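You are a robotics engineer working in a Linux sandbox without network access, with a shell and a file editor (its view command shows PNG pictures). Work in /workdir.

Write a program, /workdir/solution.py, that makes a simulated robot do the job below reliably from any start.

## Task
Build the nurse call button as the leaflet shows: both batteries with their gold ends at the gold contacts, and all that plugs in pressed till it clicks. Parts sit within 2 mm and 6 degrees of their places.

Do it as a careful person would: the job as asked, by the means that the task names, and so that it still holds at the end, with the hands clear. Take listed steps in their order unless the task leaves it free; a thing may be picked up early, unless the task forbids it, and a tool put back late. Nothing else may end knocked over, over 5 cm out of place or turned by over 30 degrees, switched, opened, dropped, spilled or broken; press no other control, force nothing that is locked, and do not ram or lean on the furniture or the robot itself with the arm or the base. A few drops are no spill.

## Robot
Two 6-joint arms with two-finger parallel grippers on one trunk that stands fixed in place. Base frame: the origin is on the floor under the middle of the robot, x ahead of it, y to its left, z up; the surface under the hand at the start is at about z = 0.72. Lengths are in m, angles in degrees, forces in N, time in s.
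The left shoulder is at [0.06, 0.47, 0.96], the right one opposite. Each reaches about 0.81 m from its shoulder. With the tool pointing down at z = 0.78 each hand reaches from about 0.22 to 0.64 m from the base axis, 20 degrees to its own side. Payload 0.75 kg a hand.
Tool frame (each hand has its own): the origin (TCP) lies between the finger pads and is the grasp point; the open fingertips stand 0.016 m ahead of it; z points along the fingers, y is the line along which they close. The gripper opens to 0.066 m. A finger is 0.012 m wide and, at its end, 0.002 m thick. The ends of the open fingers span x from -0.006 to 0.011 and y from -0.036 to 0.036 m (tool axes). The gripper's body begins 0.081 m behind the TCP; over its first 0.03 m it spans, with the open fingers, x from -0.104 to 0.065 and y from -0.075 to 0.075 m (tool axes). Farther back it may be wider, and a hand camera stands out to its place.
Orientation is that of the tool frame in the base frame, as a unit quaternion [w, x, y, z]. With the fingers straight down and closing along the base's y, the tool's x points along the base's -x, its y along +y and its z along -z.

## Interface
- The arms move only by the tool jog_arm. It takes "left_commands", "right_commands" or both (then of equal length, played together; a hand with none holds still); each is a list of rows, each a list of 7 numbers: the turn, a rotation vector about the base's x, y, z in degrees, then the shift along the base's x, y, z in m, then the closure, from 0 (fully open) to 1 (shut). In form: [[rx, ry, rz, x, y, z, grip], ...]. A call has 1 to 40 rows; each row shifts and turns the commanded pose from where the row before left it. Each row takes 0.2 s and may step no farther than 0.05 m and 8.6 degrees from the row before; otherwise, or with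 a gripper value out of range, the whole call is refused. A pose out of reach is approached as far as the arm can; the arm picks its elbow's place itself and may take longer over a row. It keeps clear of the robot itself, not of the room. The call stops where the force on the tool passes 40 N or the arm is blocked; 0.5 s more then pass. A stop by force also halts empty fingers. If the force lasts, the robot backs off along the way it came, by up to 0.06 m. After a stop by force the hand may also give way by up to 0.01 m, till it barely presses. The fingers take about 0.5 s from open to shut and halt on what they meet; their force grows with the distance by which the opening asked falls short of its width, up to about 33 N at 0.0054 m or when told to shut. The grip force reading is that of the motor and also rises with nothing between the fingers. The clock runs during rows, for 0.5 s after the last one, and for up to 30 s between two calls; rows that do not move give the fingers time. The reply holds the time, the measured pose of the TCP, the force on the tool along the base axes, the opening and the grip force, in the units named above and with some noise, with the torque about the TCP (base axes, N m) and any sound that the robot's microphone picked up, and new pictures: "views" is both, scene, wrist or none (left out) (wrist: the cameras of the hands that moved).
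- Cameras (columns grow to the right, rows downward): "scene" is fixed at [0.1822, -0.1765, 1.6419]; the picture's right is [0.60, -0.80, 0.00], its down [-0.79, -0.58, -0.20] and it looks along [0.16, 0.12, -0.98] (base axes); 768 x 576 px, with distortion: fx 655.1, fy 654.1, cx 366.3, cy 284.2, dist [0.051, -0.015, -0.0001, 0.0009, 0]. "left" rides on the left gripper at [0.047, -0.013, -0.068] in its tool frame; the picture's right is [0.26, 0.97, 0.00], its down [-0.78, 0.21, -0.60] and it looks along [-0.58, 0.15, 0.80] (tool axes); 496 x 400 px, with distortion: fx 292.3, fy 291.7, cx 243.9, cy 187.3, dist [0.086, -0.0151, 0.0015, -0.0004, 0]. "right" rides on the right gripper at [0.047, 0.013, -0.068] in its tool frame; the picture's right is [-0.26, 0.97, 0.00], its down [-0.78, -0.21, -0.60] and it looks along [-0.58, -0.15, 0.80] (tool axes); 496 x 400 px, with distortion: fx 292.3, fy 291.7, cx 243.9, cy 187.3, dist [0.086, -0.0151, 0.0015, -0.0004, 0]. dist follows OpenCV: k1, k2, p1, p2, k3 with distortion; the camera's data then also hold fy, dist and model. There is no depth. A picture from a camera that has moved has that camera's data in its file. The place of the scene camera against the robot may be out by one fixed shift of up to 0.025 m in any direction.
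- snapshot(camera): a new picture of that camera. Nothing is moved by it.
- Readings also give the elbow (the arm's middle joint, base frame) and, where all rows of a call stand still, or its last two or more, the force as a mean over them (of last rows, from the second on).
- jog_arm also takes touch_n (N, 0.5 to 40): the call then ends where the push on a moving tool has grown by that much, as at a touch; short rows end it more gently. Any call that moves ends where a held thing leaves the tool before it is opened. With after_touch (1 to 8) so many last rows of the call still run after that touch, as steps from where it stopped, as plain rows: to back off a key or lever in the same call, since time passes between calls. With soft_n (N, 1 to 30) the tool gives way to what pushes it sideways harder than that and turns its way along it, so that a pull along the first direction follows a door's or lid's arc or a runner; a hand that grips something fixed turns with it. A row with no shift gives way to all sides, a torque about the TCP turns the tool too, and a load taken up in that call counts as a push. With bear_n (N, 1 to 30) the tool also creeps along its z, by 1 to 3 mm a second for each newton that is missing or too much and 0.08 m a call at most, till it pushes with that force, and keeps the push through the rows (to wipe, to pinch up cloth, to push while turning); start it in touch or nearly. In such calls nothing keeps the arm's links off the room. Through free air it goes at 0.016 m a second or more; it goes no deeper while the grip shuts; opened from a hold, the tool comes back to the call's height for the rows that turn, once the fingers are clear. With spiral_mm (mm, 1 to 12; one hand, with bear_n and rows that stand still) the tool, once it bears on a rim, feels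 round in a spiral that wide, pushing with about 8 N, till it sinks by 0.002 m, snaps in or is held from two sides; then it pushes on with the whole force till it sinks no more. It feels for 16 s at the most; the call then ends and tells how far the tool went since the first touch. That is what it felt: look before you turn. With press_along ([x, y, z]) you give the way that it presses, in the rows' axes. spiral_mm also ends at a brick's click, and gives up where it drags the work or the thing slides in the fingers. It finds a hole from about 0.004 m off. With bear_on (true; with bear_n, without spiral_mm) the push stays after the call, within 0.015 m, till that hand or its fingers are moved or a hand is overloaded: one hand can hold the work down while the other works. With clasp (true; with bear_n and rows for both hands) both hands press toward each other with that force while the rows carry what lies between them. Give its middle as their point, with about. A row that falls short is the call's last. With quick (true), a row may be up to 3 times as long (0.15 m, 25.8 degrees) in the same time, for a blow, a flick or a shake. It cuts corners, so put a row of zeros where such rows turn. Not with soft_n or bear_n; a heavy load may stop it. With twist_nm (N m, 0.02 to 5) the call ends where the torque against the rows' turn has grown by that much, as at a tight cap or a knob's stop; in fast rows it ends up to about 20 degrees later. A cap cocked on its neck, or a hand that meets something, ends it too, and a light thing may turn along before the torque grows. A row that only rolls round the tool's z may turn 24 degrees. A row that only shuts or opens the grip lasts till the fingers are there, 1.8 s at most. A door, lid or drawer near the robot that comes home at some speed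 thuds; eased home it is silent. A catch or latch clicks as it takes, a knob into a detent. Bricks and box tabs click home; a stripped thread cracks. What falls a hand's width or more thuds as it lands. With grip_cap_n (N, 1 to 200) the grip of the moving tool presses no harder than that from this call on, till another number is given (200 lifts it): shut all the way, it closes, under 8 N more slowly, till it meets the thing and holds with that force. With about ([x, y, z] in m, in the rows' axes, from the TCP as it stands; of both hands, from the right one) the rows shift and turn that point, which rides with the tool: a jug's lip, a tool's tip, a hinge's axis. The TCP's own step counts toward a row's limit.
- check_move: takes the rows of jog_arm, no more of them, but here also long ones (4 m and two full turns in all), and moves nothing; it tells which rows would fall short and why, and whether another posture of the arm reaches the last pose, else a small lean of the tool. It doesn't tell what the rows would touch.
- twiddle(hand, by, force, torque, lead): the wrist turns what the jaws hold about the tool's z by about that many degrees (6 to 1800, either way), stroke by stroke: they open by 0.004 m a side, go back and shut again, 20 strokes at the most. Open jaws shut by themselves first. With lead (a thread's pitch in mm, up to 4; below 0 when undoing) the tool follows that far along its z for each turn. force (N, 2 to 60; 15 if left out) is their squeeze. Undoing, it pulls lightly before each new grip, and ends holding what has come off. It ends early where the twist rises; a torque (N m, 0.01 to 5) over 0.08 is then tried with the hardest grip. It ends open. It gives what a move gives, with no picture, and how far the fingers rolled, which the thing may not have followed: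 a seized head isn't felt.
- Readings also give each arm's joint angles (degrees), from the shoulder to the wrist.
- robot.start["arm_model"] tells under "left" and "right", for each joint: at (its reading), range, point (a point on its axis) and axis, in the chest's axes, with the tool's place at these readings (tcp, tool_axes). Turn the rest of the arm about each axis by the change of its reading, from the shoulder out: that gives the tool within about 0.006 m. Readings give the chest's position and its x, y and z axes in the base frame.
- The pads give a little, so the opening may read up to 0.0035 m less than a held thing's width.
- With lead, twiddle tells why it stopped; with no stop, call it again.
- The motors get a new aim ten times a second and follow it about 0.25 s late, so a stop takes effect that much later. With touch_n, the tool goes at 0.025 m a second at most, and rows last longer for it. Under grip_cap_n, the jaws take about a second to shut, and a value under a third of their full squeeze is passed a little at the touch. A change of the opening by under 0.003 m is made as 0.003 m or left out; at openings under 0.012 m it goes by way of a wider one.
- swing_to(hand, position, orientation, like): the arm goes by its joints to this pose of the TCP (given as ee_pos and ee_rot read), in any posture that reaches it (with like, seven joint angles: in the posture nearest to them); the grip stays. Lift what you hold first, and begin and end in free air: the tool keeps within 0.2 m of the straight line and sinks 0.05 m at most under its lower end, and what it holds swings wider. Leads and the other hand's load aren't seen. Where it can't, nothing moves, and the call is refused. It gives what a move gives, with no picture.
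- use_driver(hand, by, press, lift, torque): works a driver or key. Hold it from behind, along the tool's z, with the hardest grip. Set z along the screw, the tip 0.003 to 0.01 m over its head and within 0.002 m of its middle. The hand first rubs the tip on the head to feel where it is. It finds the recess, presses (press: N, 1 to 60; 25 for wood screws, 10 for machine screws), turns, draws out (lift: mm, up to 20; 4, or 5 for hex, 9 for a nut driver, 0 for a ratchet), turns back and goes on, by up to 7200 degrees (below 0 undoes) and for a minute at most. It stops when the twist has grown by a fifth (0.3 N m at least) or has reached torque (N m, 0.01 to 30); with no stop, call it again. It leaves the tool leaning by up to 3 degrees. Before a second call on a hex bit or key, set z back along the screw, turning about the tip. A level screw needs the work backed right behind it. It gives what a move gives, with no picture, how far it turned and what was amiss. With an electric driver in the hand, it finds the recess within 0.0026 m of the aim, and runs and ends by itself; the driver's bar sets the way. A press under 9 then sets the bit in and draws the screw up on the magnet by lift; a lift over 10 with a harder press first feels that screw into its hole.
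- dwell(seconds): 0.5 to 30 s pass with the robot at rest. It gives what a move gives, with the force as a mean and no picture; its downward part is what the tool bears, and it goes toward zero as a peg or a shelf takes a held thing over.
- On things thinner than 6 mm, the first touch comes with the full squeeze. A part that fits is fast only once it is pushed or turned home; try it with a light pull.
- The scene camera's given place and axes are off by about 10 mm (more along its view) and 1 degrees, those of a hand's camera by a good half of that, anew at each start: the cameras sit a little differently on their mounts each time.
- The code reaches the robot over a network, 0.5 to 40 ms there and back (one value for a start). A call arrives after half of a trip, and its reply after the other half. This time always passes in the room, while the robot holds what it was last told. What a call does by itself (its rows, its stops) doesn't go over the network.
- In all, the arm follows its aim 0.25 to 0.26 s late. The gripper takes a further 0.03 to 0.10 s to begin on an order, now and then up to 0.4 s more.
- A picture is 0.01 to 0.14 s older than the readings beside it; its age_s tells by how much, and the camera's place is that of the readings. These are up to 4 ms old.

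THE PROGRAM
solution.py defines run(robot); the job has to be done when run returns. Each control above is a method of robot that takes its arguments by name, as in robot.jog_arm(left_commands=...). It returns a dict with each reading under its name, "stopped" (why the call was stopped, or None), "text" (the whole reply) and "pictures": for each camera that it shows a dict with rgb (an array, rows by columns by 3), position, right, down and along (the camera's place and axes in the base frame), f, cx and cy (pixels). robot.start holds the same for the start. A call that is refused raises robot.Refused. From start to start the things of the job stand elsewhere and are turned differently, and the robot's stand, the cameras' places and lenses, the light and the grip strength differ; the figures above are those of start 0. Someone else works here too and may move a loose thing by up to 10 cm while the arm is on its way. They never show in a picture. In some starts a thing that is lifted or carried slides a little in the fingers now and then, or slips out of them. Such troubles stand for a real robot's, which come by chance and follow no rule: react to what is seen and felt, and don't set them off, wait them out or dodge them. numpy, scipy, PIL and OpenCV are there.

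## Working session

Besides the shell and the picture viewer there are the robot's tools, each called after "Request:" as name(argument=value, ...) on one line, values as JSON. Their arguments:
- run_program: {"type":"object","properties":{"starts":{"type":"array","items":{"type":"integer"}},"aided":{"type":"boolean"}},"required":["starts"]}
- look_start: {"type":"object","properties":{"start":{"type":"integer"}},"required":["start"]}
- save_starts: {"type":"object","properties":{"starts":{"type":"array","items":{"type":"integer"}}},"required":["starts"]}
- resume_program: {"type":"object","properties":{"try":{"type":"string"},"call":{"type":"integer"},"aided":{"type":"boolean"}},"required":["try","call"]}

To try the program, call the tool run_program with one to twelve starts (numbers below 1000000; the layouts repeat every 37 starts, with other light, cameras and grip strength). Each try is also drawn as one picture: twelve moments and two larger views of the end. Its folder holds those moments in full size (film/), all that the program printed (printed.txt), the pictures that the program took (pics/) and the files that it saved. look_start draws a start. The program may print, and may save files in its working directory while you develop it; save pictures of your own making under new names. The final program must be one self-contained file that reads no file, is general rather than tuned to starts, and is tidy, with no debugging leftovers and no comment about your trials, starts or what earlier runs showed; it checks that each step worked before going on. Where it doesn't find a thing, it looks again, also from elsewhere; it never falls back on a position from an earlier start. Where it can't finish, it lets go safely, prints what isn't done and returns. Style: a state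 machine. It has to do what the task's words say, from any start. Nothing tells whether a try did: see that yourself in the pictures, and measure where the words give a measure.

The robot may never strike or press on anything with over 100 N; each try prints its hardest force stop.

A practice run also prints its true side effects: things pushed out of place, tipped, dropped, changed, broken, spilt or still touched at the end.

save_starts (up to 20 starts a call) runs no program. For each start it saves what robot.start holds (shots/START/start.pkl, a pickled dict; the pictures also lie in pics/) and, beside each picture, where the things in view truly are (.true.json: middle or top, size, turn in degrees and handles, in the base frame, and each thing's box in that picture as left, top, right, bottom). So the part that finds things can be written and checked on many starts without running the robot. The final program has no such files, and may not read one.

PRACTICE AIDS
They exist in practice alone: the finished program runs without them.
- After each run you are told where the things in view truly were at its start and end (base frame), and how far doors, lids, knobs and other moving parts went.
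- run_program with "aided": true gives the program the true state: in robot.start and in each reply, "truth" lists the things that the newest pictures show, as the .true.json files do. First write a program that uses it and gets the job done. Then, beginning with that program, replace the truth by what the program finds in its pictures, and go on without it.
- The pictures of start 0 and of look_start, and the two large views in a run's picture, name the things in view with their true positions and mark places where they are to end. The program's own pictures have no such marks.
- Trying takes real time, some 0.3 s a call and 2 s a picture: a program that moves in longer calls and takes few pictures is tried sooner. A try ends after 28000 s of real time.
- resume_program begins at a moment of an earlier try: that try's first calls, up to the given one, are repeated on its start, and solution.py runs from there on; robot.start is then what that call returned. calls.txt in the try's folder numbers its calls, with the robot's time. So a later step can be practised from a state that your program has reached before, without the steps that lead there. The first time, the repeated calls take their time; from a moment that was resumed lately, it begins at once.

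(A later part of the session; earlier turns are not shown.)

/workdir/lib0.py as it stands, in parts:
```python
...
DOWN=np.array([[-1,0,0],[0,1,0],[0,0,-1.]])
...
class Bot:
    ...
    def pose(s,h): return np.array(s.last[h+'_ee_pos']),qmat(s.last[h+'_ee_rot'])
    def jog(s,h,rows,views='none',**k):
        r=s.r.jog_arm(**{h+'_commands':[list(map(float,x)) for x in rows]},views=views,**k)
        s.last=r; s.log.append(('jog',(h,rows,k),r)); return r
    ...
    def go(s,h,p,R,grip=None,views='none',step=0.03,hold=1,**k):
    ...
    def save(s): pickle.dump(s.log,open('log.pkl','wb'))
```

View /workdir/v/a.png

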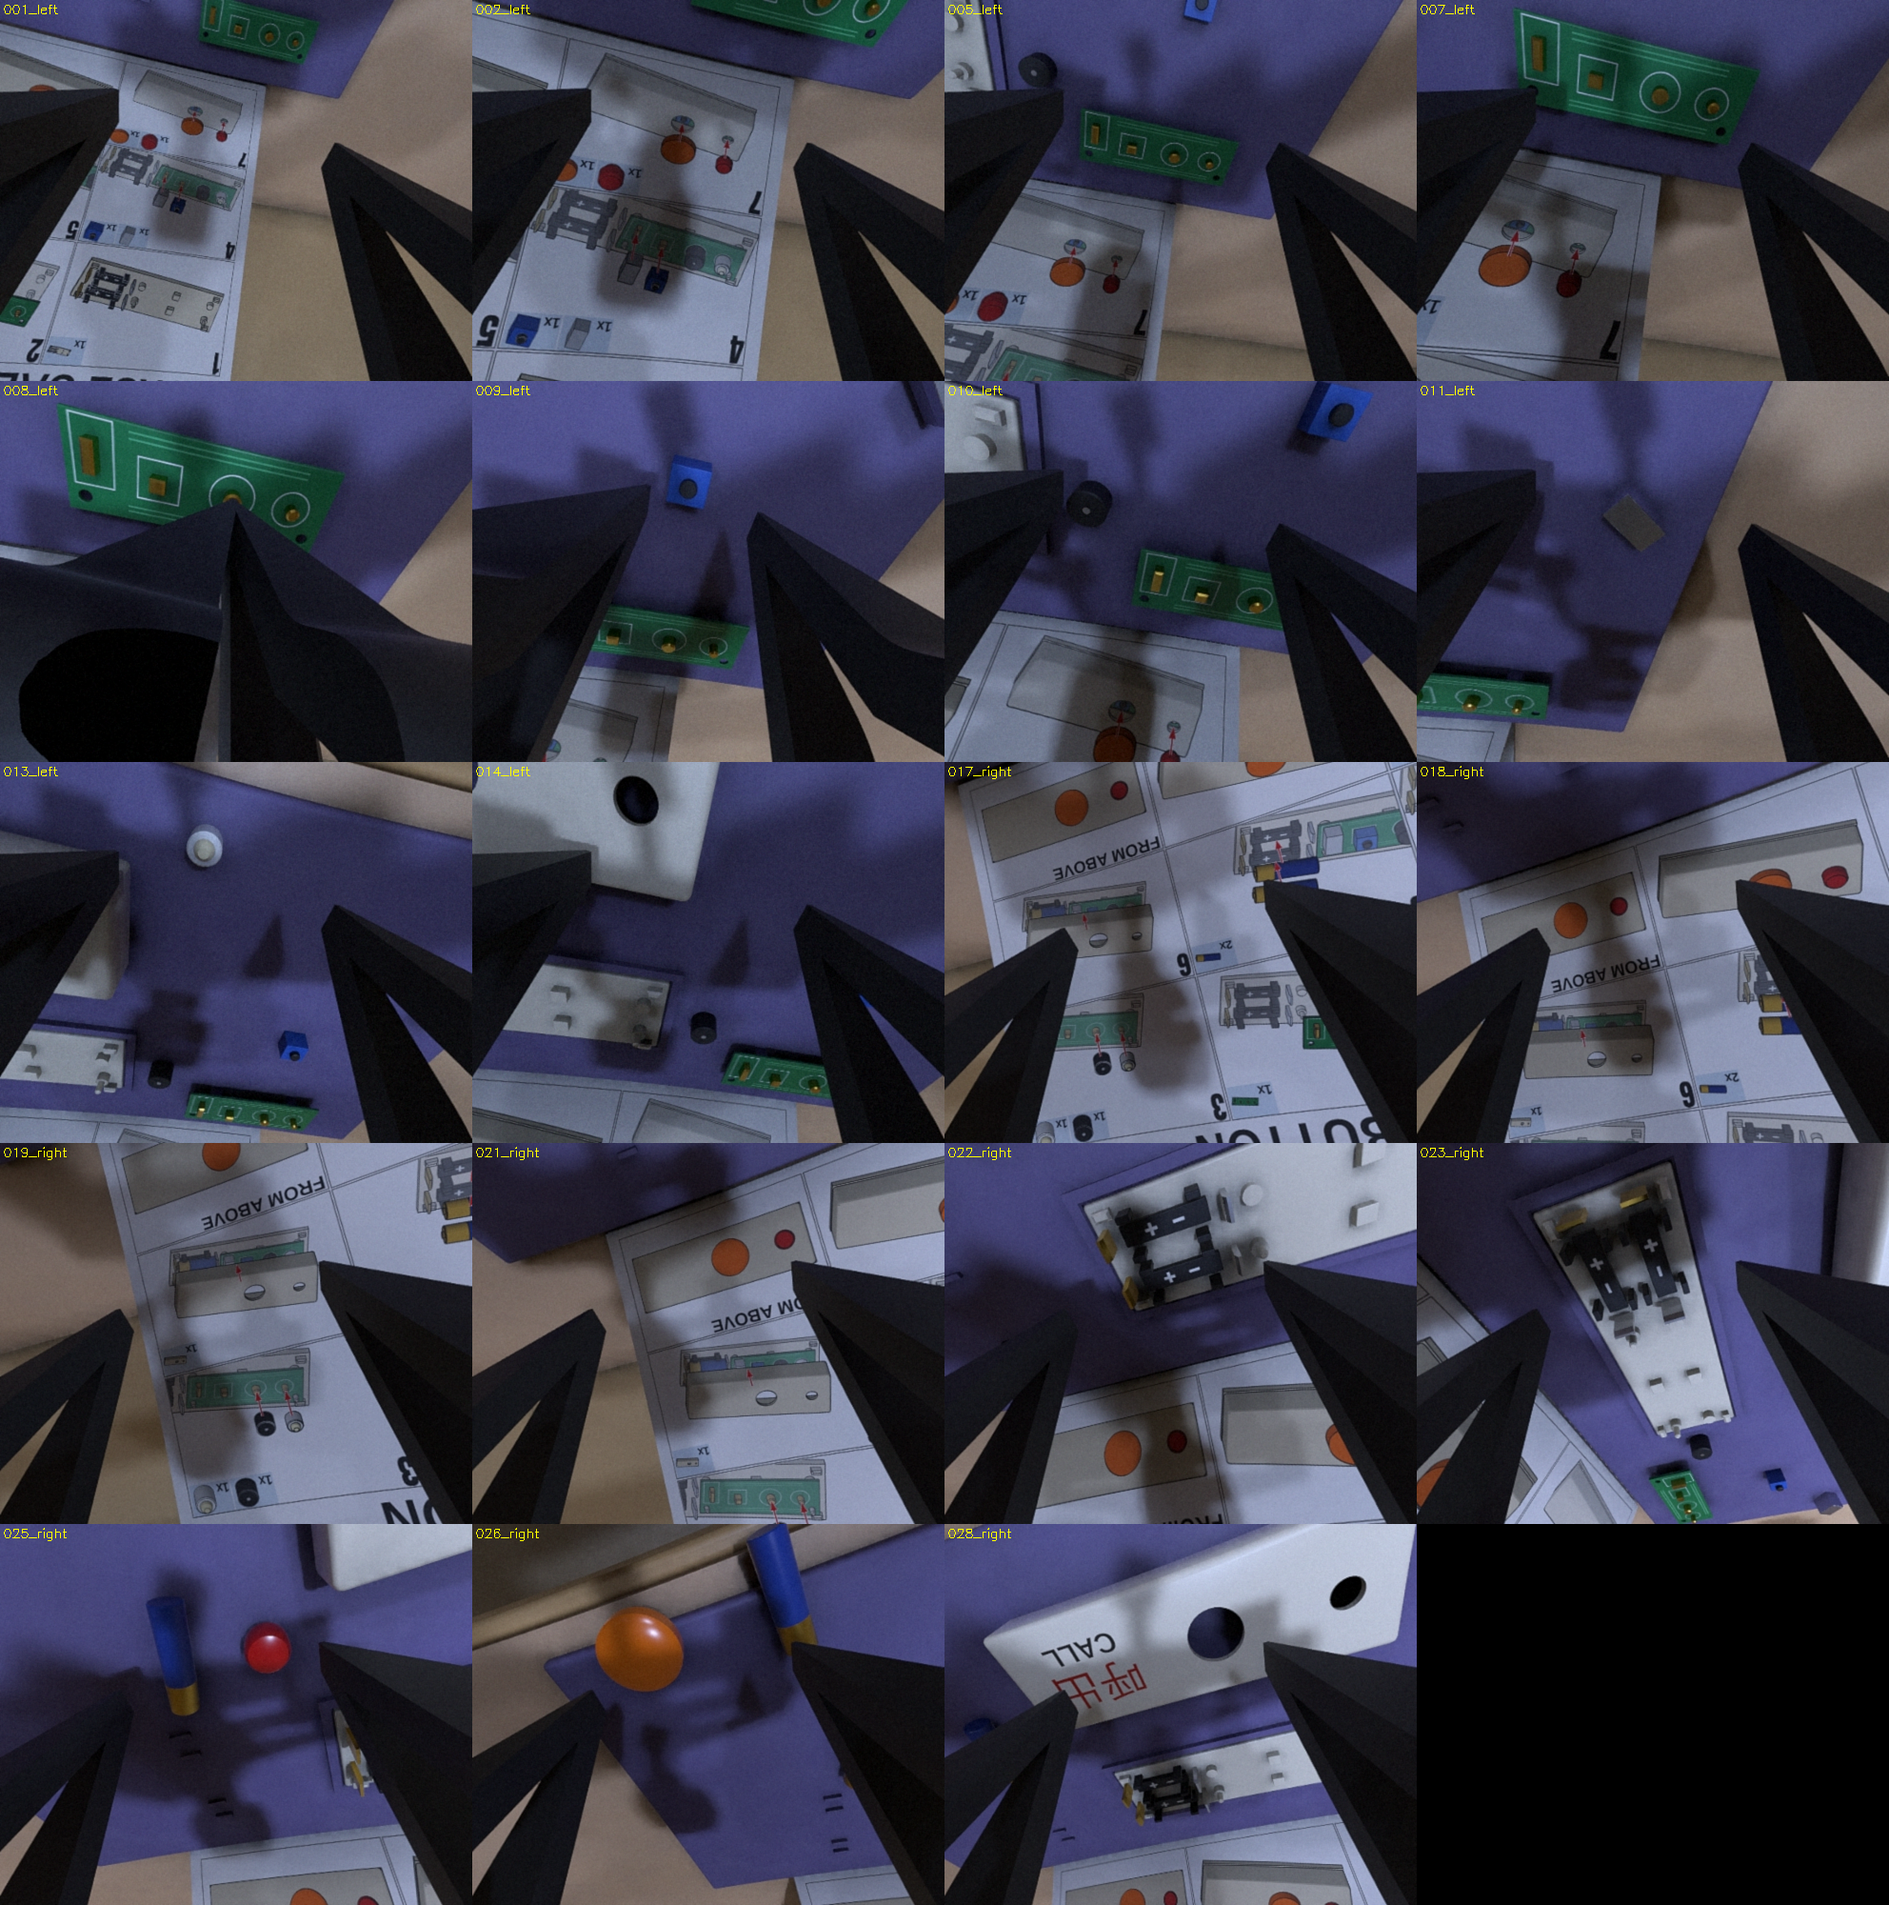

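```bash
cd /workdir; python3 -c "
import json,numpy as np
for s in range(37):
    T={}
    for c in ('scene','left','right'):
        for x in json.load(open(f'shots/{s}/pics/000_{c}.true.json'))['things']: T[(x['name'],tuple(x['centre']))]=x
    wb=[x for x in T.values() if 'work' in x['name']][0]
    a=np.radians(wb['yaw']);R=np.array([[np.cos(a),np.sin(a)],[-np.sin(a),np.cos(a)]])
    out=[]
    for x in T.values():
        if 'work' in x['name'] or 'leaf' in x['name']: continue
        if (x['tilt']!=0 and 'batt' not in x['name']) or x['foot_top_z'][0]<0.7275 or ('batt' in x['name'] and x['tilt']!=9):
            out.append('%s %s tilt %s z %s size %s'%(x['name'],(R@(np.array(x['centre'][:2])-wb['centre'][:2])).round(3),x['tilt'],x['foot_top_z'],x['size']))
    print(s,len(T),out)
"
```

```text
0 13 []
1 12 ['radio module [-0.025 -0.142] tilt 39 z [0.72, 0.742] size [0.012, 0.02, 0.012]', 'battery cell [0.196 0.031] tilt 27 z [0.726, 0.745] size [0.05, 0.014, 0.014]']
2 13 ['battery cell [0.223 0.004] tilt 0 z [0.729, 0.743] size [0.05, 0.014, 0.014]', 'battery cell [0.227 0.084] tilt 0 z [0.729, 0.743] size [0.05, 0.014, 0.014]']
3 13 ['round call key [ 0.302 -0.136] tilt 27 z [0.715, 0.75] size [0.036, 0.036, 0.017]']
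4 13 ['battery cell [ 0.188 -0.052] tilt 0 z [0.729, 0.743] size [0.05, 0.014, 0.014]', 'battery cell [0.253 0.105] tilt 0 z [0.729, 0.743] size [0.05, 0.014, 0.014]']
5 13 []
6 13 ['battery cell [0.151 0.061] tilt 0 z [0.729, 0.743] size [0.05, 0.014, 0.014]', 'battery cell [ 0.052 -0.149] tilt 117 z [0.717, 0.736] size [0.05, 0.014, 0.014]', 'lamp lens [ 0.305 -0.127] tilt 90 z [0.716, 0.741] size [0.018, 0.018, 0.017]']
7 13 ['signal lamp [-0.322 -0.122] tilt 90 z [0.719, 0.734] size [0.013, 0.013, 0.014]', 'radio module [-0.238 -0.149] tilt 90 z [0.72, 0.732] size [0.012, 0.02, 0.012]']
8 13 ['battery cell [ 0.254 -0.064] tilt 0 z [0.729, 0.743] size [0.05, 0.014, 0.014]', 'battery cell [0.146 0.047] tilt 0 z [0.729, 0.743] size [0.05, 0.014, 0.014]']
9 13 ['battery cell [0.227 0.098] tilt 0 z [0.729, 0.743] size [0.05, 0.014, 0.014]', 'battery cell [ 0.115 -0.1  ] tilt 0 z [0.729, 0.743] size [0.05, 0.014, 0.014]']
10 13 []
11 13 ['signal lamp [-0.08  -0.144] tilt 90 z [0.719, 0.734] size [0.013, 0.013, 0.014]', 'battery cell [0.135 0.056] tilt 0 z [0.729, 0.743] size [0.05, 0.014, 0.014]', 'battery cell [0.227 0.099] tilt 0 z [0.729, 0.743] size [0.05, 0.014, 0.014]', 'lamp lens [ 0.336 -0.135] tilt 90 z [0.718, 0.739] size [0.018, 0.018, 0.017]']
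12 13 ['signal lamp [-0.247  0.143] tilt 90 z [0.717, 0.735] size [0.013, 0.013, 0.014]']
13 13 ['battery cell [ 0.184 -0.081] tilt 0 z [0.729, 0.743] size [0.05, 0.014, 0.014]', 'battery cell [ 0.136 -0.021] tilt 0 z [0.729, 0.743] size [0.05, 0.014, 0.014]']
14 13 ['battery cell [0.195 0.098] tilt 0 z [0.729, 0.743] size [0.05, 0.014, 0.014]', 'battery cell [ 0.019 -0.123] tilt 0 z [0.729, 0.743] size [0.05, 0.014, 0.014]']
15 13 ['signal lamp [-0.25  -0.144] tilt 0 z [0.72, 0.734] size [0.013, 0.013, 0.014]', 'battery cell [0.131 0.089] tilt 0 z [0.729, 0.743] size [0.05, 0.014, 0.014]', 'battery cell [0.219 0.015] tilt 0 z [0.729, 0.743] size [0.05, 0.014, 0.014]', 'lamp lens [-0.09  -0.155] tilt 121 z [0.715, 0.745] size [0.018, 0.018, 0.017]']
16 13 ['battery cell [0.227 0.066] tilt 0 z [0.729, 0.743] size [0.05, 0.014, 0.014]', 'battery cell [0.207 0.015] tilt 0 z [0.729, 0.743] size [0.05, 0.014, 0.014]']
17 13 ['battery cell [0.195 0.1  ] tilt 0 z [0.729, 0.743] size [0.05, 0.014, 0.014]', 'battery cell [ 0.25  -0.077] tilt 0 z [0.729, 0.743] size [0.05, 0.014, 0.014]']
18 13 ['battery cell [-0.043  0.106] tilt 0 z [0.729, 0.743] size [0.05, 0.014, 0.014]', 'battery cell [0.053 0.111] tilt 0 z [0.729, 0.743] size [0.05, 0.014, 0.014]', 'lamp lens [ 0.134 -0.15 ] tilt 90 z [0.716, 0.741] size [0.018, 0.018, 0.017]']
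19 13 ['battery cell [ 0.111 -0.04 ] tilt 0 z [0.729, 0.743] size [0.05, 0.014, 0.014]', 'battery cell [0.182 0.022] tilt 0 z [0.729, 0.743] size [0.05, 0.014, 0.014]']
20 13 ['signal lamp [-0.27  -0.143] tilt 0 z [0.72, 0.734] size [0.013, 0.013, 0.014]', 'battery cell [0.144 0.058] tilt 63 z [0.726, 0.745] size [0.05, 0.014, 0.014]', 'round call key [-0.146 -0.146] tilt 29 z [0.713, 0.753] size [0.036, 0.036, 0.017]']
21 13 []
22 13 ['battery cell [0.207 0.094] tilt 0 z [0.729, 0.743] size [0.05, 0.014, 0.014]', 'battery cell [ 0.233 -0.01 ] tilt 0 z [0.729, 0.743] size [0.05, 0.014, 0.014]']
23 13 []
24 13 ['battery cell [ 0.111 -0.01 ] tilt 0 z [0.729, 0.743] size [0.05, 0.014, 0.014]', 'battery cell [0.254 0.073] tilt 0 z [0.729, 0.743] size [0.05, 0.014, 0.014]']
25 13 ['radio module [-0.086 -0.145] tilt 90 z [0.72, 0.732] size [0.012, 0.02, 0.012]', 'battery cell [0.242 0.076] tilt 0 z [0.729, 0.743] size [0.05, 0.014, 0.014]', 'battery cell [ 0.138 -0.012] tilt 0 z [0.729, 0.743] size [0.05, 0.014, 0.014]', 'round call key [ 0.127 -0.146] tilt 28 z [0.713, 0.752] size [0.036, 0.036, 0.017]']
26 13 ['signal lamp [-0.298 -0.109] tilt 0 z [0.72, 0.734] size [0.013, 0.013, 0.014]', 'battery cell [0.145 0.077] tilt 4 z [0.729, 0.745] size [0.05, 0.014, 0.014]', 'round call key [ 0.234 -0.145] tilt 31 z [0.713, 0.753] size [0.036, 0.036, 0.017]', 'lamp lens [0.235 0.149] tilt 90 z [0.718, 0.739] size [0.018, 0.018, 0.017]']
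27 12 ['signal lamp [-0.33  -0.123] tilt 86 z [0.717, 0.736] size [0.013, 0.013, 0.014]', 'battery cell [0.188 0.01 ] tilt 6 z [0.728, 0.744] size [0.05, 0.014, 0.014]']
28 13 ['battery cell [0.249 0.1  ] tilt 0 z [0.729, 0.743] size [0.05, 0.014, 0.014]', 'battery cell [0.205 0.028] tilt 0 z [0.729, 0.743] size [0.05, 0.014, 0.014]']
29 13 ['radio module [-0.013 -0.148] tilt 180 z [0.72, 0.732] size [0.012, 0.02, 0.012]']
30 13 ['battery cell [ 0.115 -0.1  ] tilt 0 z [0.729, 0.743] size [0.05, 0.014, 0.014]', 'battery cell [ 0.242 -0.105] tilt 0 z [0.729, 0.743] size [0.05, 0.014, 0.014]', 'lamp lens [ 0.03  -0.157] tilt 90 z [0.716, 0.741] size [0.018, 0.018, 0.017]']
31 13 ['battery cell [ 0.152 -0.112] tilt 0 z [0.729, 0.743] size [0.05, 0.014, 0.014]', 'battery cell [0.203 0.038] tilt 0 z [0.729, 0.743] size [0.05, 0.014, 0.014]']
32 12 ['radio module [-0.171 -0.155] tilt 90 z [0.72, 0.732] size [0.012, 0.02, 0.012]', 'battery cell [0.177 0.05 ] tilt 0 z [0.729, 0.743] size [0.05, 0.014, 0.014]', 'battery cell [ 0.202 -0.008] tilt 0 z [0.729, 0.743] size [0.05, 0.014, 0.014]', 'round call key [ 0.27  -0.145] tilt 31 z [0.714, 0.752] size [0.036, 0.036, 0.017]']
33 13 ['radio module [-0.174 -0.143] tilt 90 z [0.72, 0.732] size [0.012, 0.02, 0.012]', 'battery cell [0.187 0.046] tilt 0 z [0.729, 0.743] size [0.05, 0.014, 0.014]', 'battery cell [0.243 0.008] tilt 0 z [0.729, 0.743] size [0.05, 0.014, 0.014]', 'round call key [-0.043 -0.146] tilt 30 z [0.715, 0.751] size [0.036, 0.036, 0.017]']
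34 12 ['battery cell [ 0.228 -0.037] tilt 0 z [0.729, 0.743] size [0.05, 0.014, 0.014]', 'battery cell [0.133 0.034] tilt 0 z [0.729, 0.743] size [0.05, 0.014, 0.014]', 'lamp lens [ 0.041 -0.15 ] tilt 90 z [0.716, 0.742] size [0.018, 0.018, 0.017]']
35 13 []
36 13 ['battery cell [0.219 0.03 ] tilt 0 z [0.729, 0.743] size [0.05, 0.014, 0.014]', 'battery cell [ 0.148 -0.07 ] tilt 0 z [0.729, 0.743] size [0.05, 0.014, 0.014]', 'round call key [ 0.271 -0.145] tilt 31 z [0.713, 0.753] size [0.036, 0.036, 0.017]']
```

```bash
cd /workdir; python3 -c "
import pickle,numpy as np
from scipy.spatial.transform import Rotation as Rot
np.set_printoptions(precision=4,suppress=True,linewidth=150)
# zero-pose of the arm
for s in (0,1,2):
  d=pickle.load(open(f'shots/{s}/start.pkl','rb'))
  for h in ('left','right'):
    m=d['arm_model'][h]
    P=np.array(m['point']);A=np.array(m['axis']);tcp=np.array(m['tcp']);T=np.array(m['tool_axes']).T
    for j in range(7):
        if j==2: continue
        R=Rot.from_rotvec(A[j]/np.linalg.norm(A[j])*np.radians(-m['at'][j])).as_matrix()
        for k in range(j+1,7): P[k]=P[j]+R@(P[k]-P[j]);A[k]=R@A[k]
        tcp=P[j]+R@(tcp-P[j]);T=R@T
    if s==0: print(np.hstack([P,A]))
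    print(s,h,tcp,T.T.ravel())
"
```

```text
[[ 0.06    0.47   -0.048   0.      0.     -1.    ]
 [ 0.06    0.47    0.     -0.0001  1.      0.    ]
 [ 0.06    0.47    0.      0.      0.      0.    ]
 [ 0.1195  0.47    0.3    -0.0001  1.     -0.    ]
 [ 0.1196  0.47    0.5001 -0.0001 -0.     -1.    ]
 [ 0.1196  0.4701  0.6     0.      1.     -0.    ]
 [ 0.1196  0.47    0.7048 -0.0001 -0.0001 -1.    ]]
0 left [0.1196 0.47   0.7998] [ 1.     -0.0009  0.0007  0.0009  1.     -0.0001 -0.0007  0.0001  1.    ]
[[ 0.06   -0.47   -0.0481  0.      0.      1.    ]
 [ 0.06   -0.47   -0.      0.0001  1.      0.    ]
 [ 0.06   -0.47   -0.      0.      0.      0.    ]
 [ 0.1195 -0.47    0.3     0.0001  1.     -0.    ]
 [ 0.1196 -0.4701  0.5001 -0.      0.      1.    ]
 [ 0.1196 -0.4699  0.6     0.0001  1.     -0.0001]
 [ 0.1195 -0.47    0.7048 -0.      0.0001  1.    ]]
0 right [ 0.1195 -0.47    0.7998] [ 1.      0.0007  0.0008 -0.0007  1.     -0.0001 -0.0008  0.0001  1.    ]
1 left [0.1195 0.4701 0.7997] [ 1.     -0.0006  0.0006  0.0007  1.     -0.     -0.0006 -0.      1.    ]
1 right [ 0.1194 -0.4701  0.7997] [ 1.      0.0009  0.0009 -0.0009  1.      0.0001 -0.0009 -0.0001  1.    ]
2 left [0.1194 0.47   0.7997] [ 1.     -0.0006  0.0008  0.0006  1.      0.0001 -0.0009 -0.0001  1.    ]
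2 right [ 0.1196 -0.47    0.7997] [ 1.      0.0008  0.0006 -0.0008  1.      0.     -0.0007 -0.      1.    ]
```

```bash
cd /workdir; cat lib0.py > solution.py; cat >> solution.py <<'EOF'
def run(robot):
    b=Bot(robot)
    t0=time.time()
    h='right'
    def show(tag,r):
        p,R=b.pose(h)
        print(tag,np.round((p-P)*1000,1),'rot',np.round(np.degrees(Rot.from_matrix(R@DOWN.T).as_rotvec()),1),'F',r[h+'_force'],r[h+'_joint angles'],r['stopped'],r['clock'])
    P=np.array([0.42,-0.15,0.80])
    r=b.go(h,P,DOWN); show('arrive',r)
    for i in range(3): show('zero',b.jog(h,[[0]*7]*2))
    r=robot.dwell(seconds=3); b.last=r; show('dwell',r)
    for ax in (3,4,5):
        for sg,n in ((1,8),(-1,16),(1,8)):
            for i in range(n):
                row=[0]*7; row[ax]=sg*0.001
                show('ax%d %+d'%(ax,sg),b.jog(h,[row]))
    for ax in (3,4,5):
        for sg in (1,-1,-1,1):
            row=[0]*7; row[ax]=sg*0.01
            show('big ax%d %+d'%(ax,sg),b.jog(h,[row,[0]*7]))
    print('real',time.time()-t0)
    print(r['text'])
    b.save()
EOF
```

```text
(no output)
```

Request:
run_program(starts=[0])

```text
start 0: the program ran to its end; ended at 90 s after 113 calls; force stops 0; side effects: none; picture: runs/004_start0/film.png
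truly, at the start (base frame, m): circuit board middle [0.495, 0.05, 0.741], turned -90.0 degrees; signal lamp middle [0.297, -0.022, 0.736], turned 144.0 degrees; round buzzer middle [0.462, -0.024, 0.735], turned 19.0 degrees; push switch middle [0.41, 0.055, 0.736], turned -90.0 degrees; radio module middle [0.365, 0.124, 0.735], turned -36.0 degrees; battery cell middle [0.279, -0.309, 0.736], turned 8.0 degrees; battery cell middle [0.383, -0.281, 0.736], turned -14.0 degrees; call unit cover middle [0.34, -0.135, 0.742], turned -90.0 degrees; round call key middle [0.28, -0.372, 0.737], turned -53.0 degrees; lamp lens middle [0.387, -0.243, 0.737], turned 172.0 degrees; purple work board middle [0.41, -0.135, 0.728], turned -90.0 degrees; call unit back middle [0.46, -0.135, 0.739], turned -90.0 degrees; call button leaflet middle [0.645, -0.135, 0.853], turned -90.0 degrees
truly, at the end (base frame, m): circuit board middle [0.495, 0.05, 0.741], turned -90.0 degrees; signal lamp middle [0.297, -0.022, 0.736], turned 144.0 degrees; round buzzer middle [0.462, -0.024, 0.735], turned 19.0 degrees; push switch middle [0.41, 0.055, 0.736], turned -90.0 degrees; radio module middle [0.365, 0.124, 0.735], turned -36.0 degrees; battery cell middle [0.279, -0.309, 0.736], turned 8.0 degrees; battery cell middle [0.383, -0.281, 0.736], turned -14.0 degrees; call unit cover middle [0.376, -0.055, 0.742], turned -91.0 degrees; lamp lens middle [0.387, -0.243, 0.737], turned 172.0 degrees; purple work board middle [0.41, -0.135, 0.728], turned -90.0 degrees; call unit back middle [0.46, -0.135, 0.739], turned -90.0 degrees; call button leaflet middle [0.645, -0.135, 0.853], turned -90.0 degrees
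, 56.5, 41.5] None 77.3
ax5 +1 [-2.6 -3.6 -6.6] rot [-0.3  0.3  0. ] F [3.2, 1.7, -0.7] [41.5, 37.7, 0.0, 86.3, 0.0, 56.5, 41.5] None 78.0
ax5 +1 [-3.1 -4.2 -6.8] rot [-0.5  0.5  0. ] F [1.5, 0.3, -2.8] [41.5, 37.7, 0.0, 86.3, 0.0, 56.8, 41.5] None 78.7
big ax3 +1 [ 3.5 -2.3 -1.4] rot [-0.2  0.2 -0.2] F [-6.3, -5.0, 1.5] [41.1, 37.9, 0.0, 84.8, 0.0, 57.6, 41.3] None 79.7
big ax3 -1 [-3.4 -4.  -8.4] rot [-0.5  0.5  0. ] F [7.1, 4.6, -1.8] [41.6, 37.9, 0.0, 86.3, 0.0, 56.6, 41.5] None 80.6
big ax3 -1 [-13.4  -3.6  -8.6] rot [-0.7  0.6  0.1] F [6.7, 6.3, -3.3] [42.4, 36.9, 0.0, 88.3, 0.0, 55.8, 42.3] None 81.5
big ax3 +1 [-6.2 -3.9 -3.6] rot [-0.3  0.3 -0.1] F [-4.8, -5.2, -0.2] [41.8, 36.9, 0.0, 87.2, -0.1, 56.3, 41.9] None 82.4
big ax4 +1 [-3.8  4.2 -1.4] rot [-0.2  0.1  0.1] F [-6.6, -5.1, 1.5] [42.3, 37.7, 0.0, 85.2, -0.1, 57.3, 42.3] None 83.4
big ax4 -1 [-4.7 -0.1 -5.3] rot [-0.5  0.3  0. ] F [5.5, 6.4, -1.3] [42.0, 37.7, 0.0, 86.1, -0.1, 56.8, 42.0] None 84.3
big ax4 -1 [ -5.1 -11.7  -8.2] rot [-0.7  0.7 -0.1] F [6.8, 6.4, -3.5] [41.0, 36.9, 0.0, 88.1, -0.1, 55.9, 41.1] None 85.2
big ax4 +1 [-3.8 -5.3 -3. ] rot [-0.3  0.2  0. ] F [-4.7, -5.5, 0.9] [41.5, 36.9, 0.0, 87.0, -0.1, 56.5, 41.5] None 86.1
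big ax5 +1 [-5.9 -7.  -1.7] rot [-1.  1.  0.] F [-0.4, -1.4, -4.4] [41.5, 36.9, 0.0, 86.7, -0.1, 57.8, 41.5] None 87.1
big ax5 -1 [-3.1 -4.4 -1.9] rot [-0.3  0.2  0. ] F [-3.5, -3.8, 1.1] [41.5, 36.9, 0.0, 86.7, -0.1, 56.8, 41.5] None 88.0
big ax5 -1 [-0.6 -2.1 -7.9] rot [ 0.2 -0.5  0. ] F [1.5, 0.3, 2.0] [41.5, 37.7, 0.0, 86.7, -0.1, 55.2, 41.5] None 88.9
big ax5 +1 [-3.9 -4.9 -8.5] rot [-0.6  0.5  0. ] F [1.1, -0.8, -2.0] [41.5, 37.7, 0.0, 86.7, -0.1, 56.4, 41.5] None 89.8
real 56.523155212402344
clock: 9.1
left_ee_pos: [0.3479, 0.058, 0.9832]
left_ee_rot: [-0.005, 0.002, 1.0, 0.009]
left_force: [0.1, -0.8, 0.4]
left_mean force: [0.38, -0.4, 0.42]
left_wrist_torque: [0.02, 0.06, 0.05]
left_finger_gap: 0.066
left_gripper_force: 0.0
left_joint angles: [55.1, 31.4, 0.0, 59.0, 0.0, 90.8, 54.8]
left_elbow: [0.1791, 0.3001, 1.185]
right_ee_pos: [0.4169, -0.1541, 0.7986]
right_ee_rot: [-0.002, 0.0, 1.0, -0.002]
right_force: [-4.7, -4.8, 2.2]
right_mean force: [-4.62, -4.58, 1.8]
right_wrist_torque: [-0.03, 0.07, 0.02]
right_finger_gap: 0.066
right_gripper_force: 0.1
right_joint angles: [41.5, 36.9, 0.0, 86.7, 0.1, 56.7, 41.4]
right_elbow: [0.23, -0.319, 1.1639]
chest position: [0.0001, -0.0, 0.9598]
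chest axes: [[1.0, 0.0, 0.0], [0.0, 1.0, 0.0], [0.0, 0.0, 1.0]]
```

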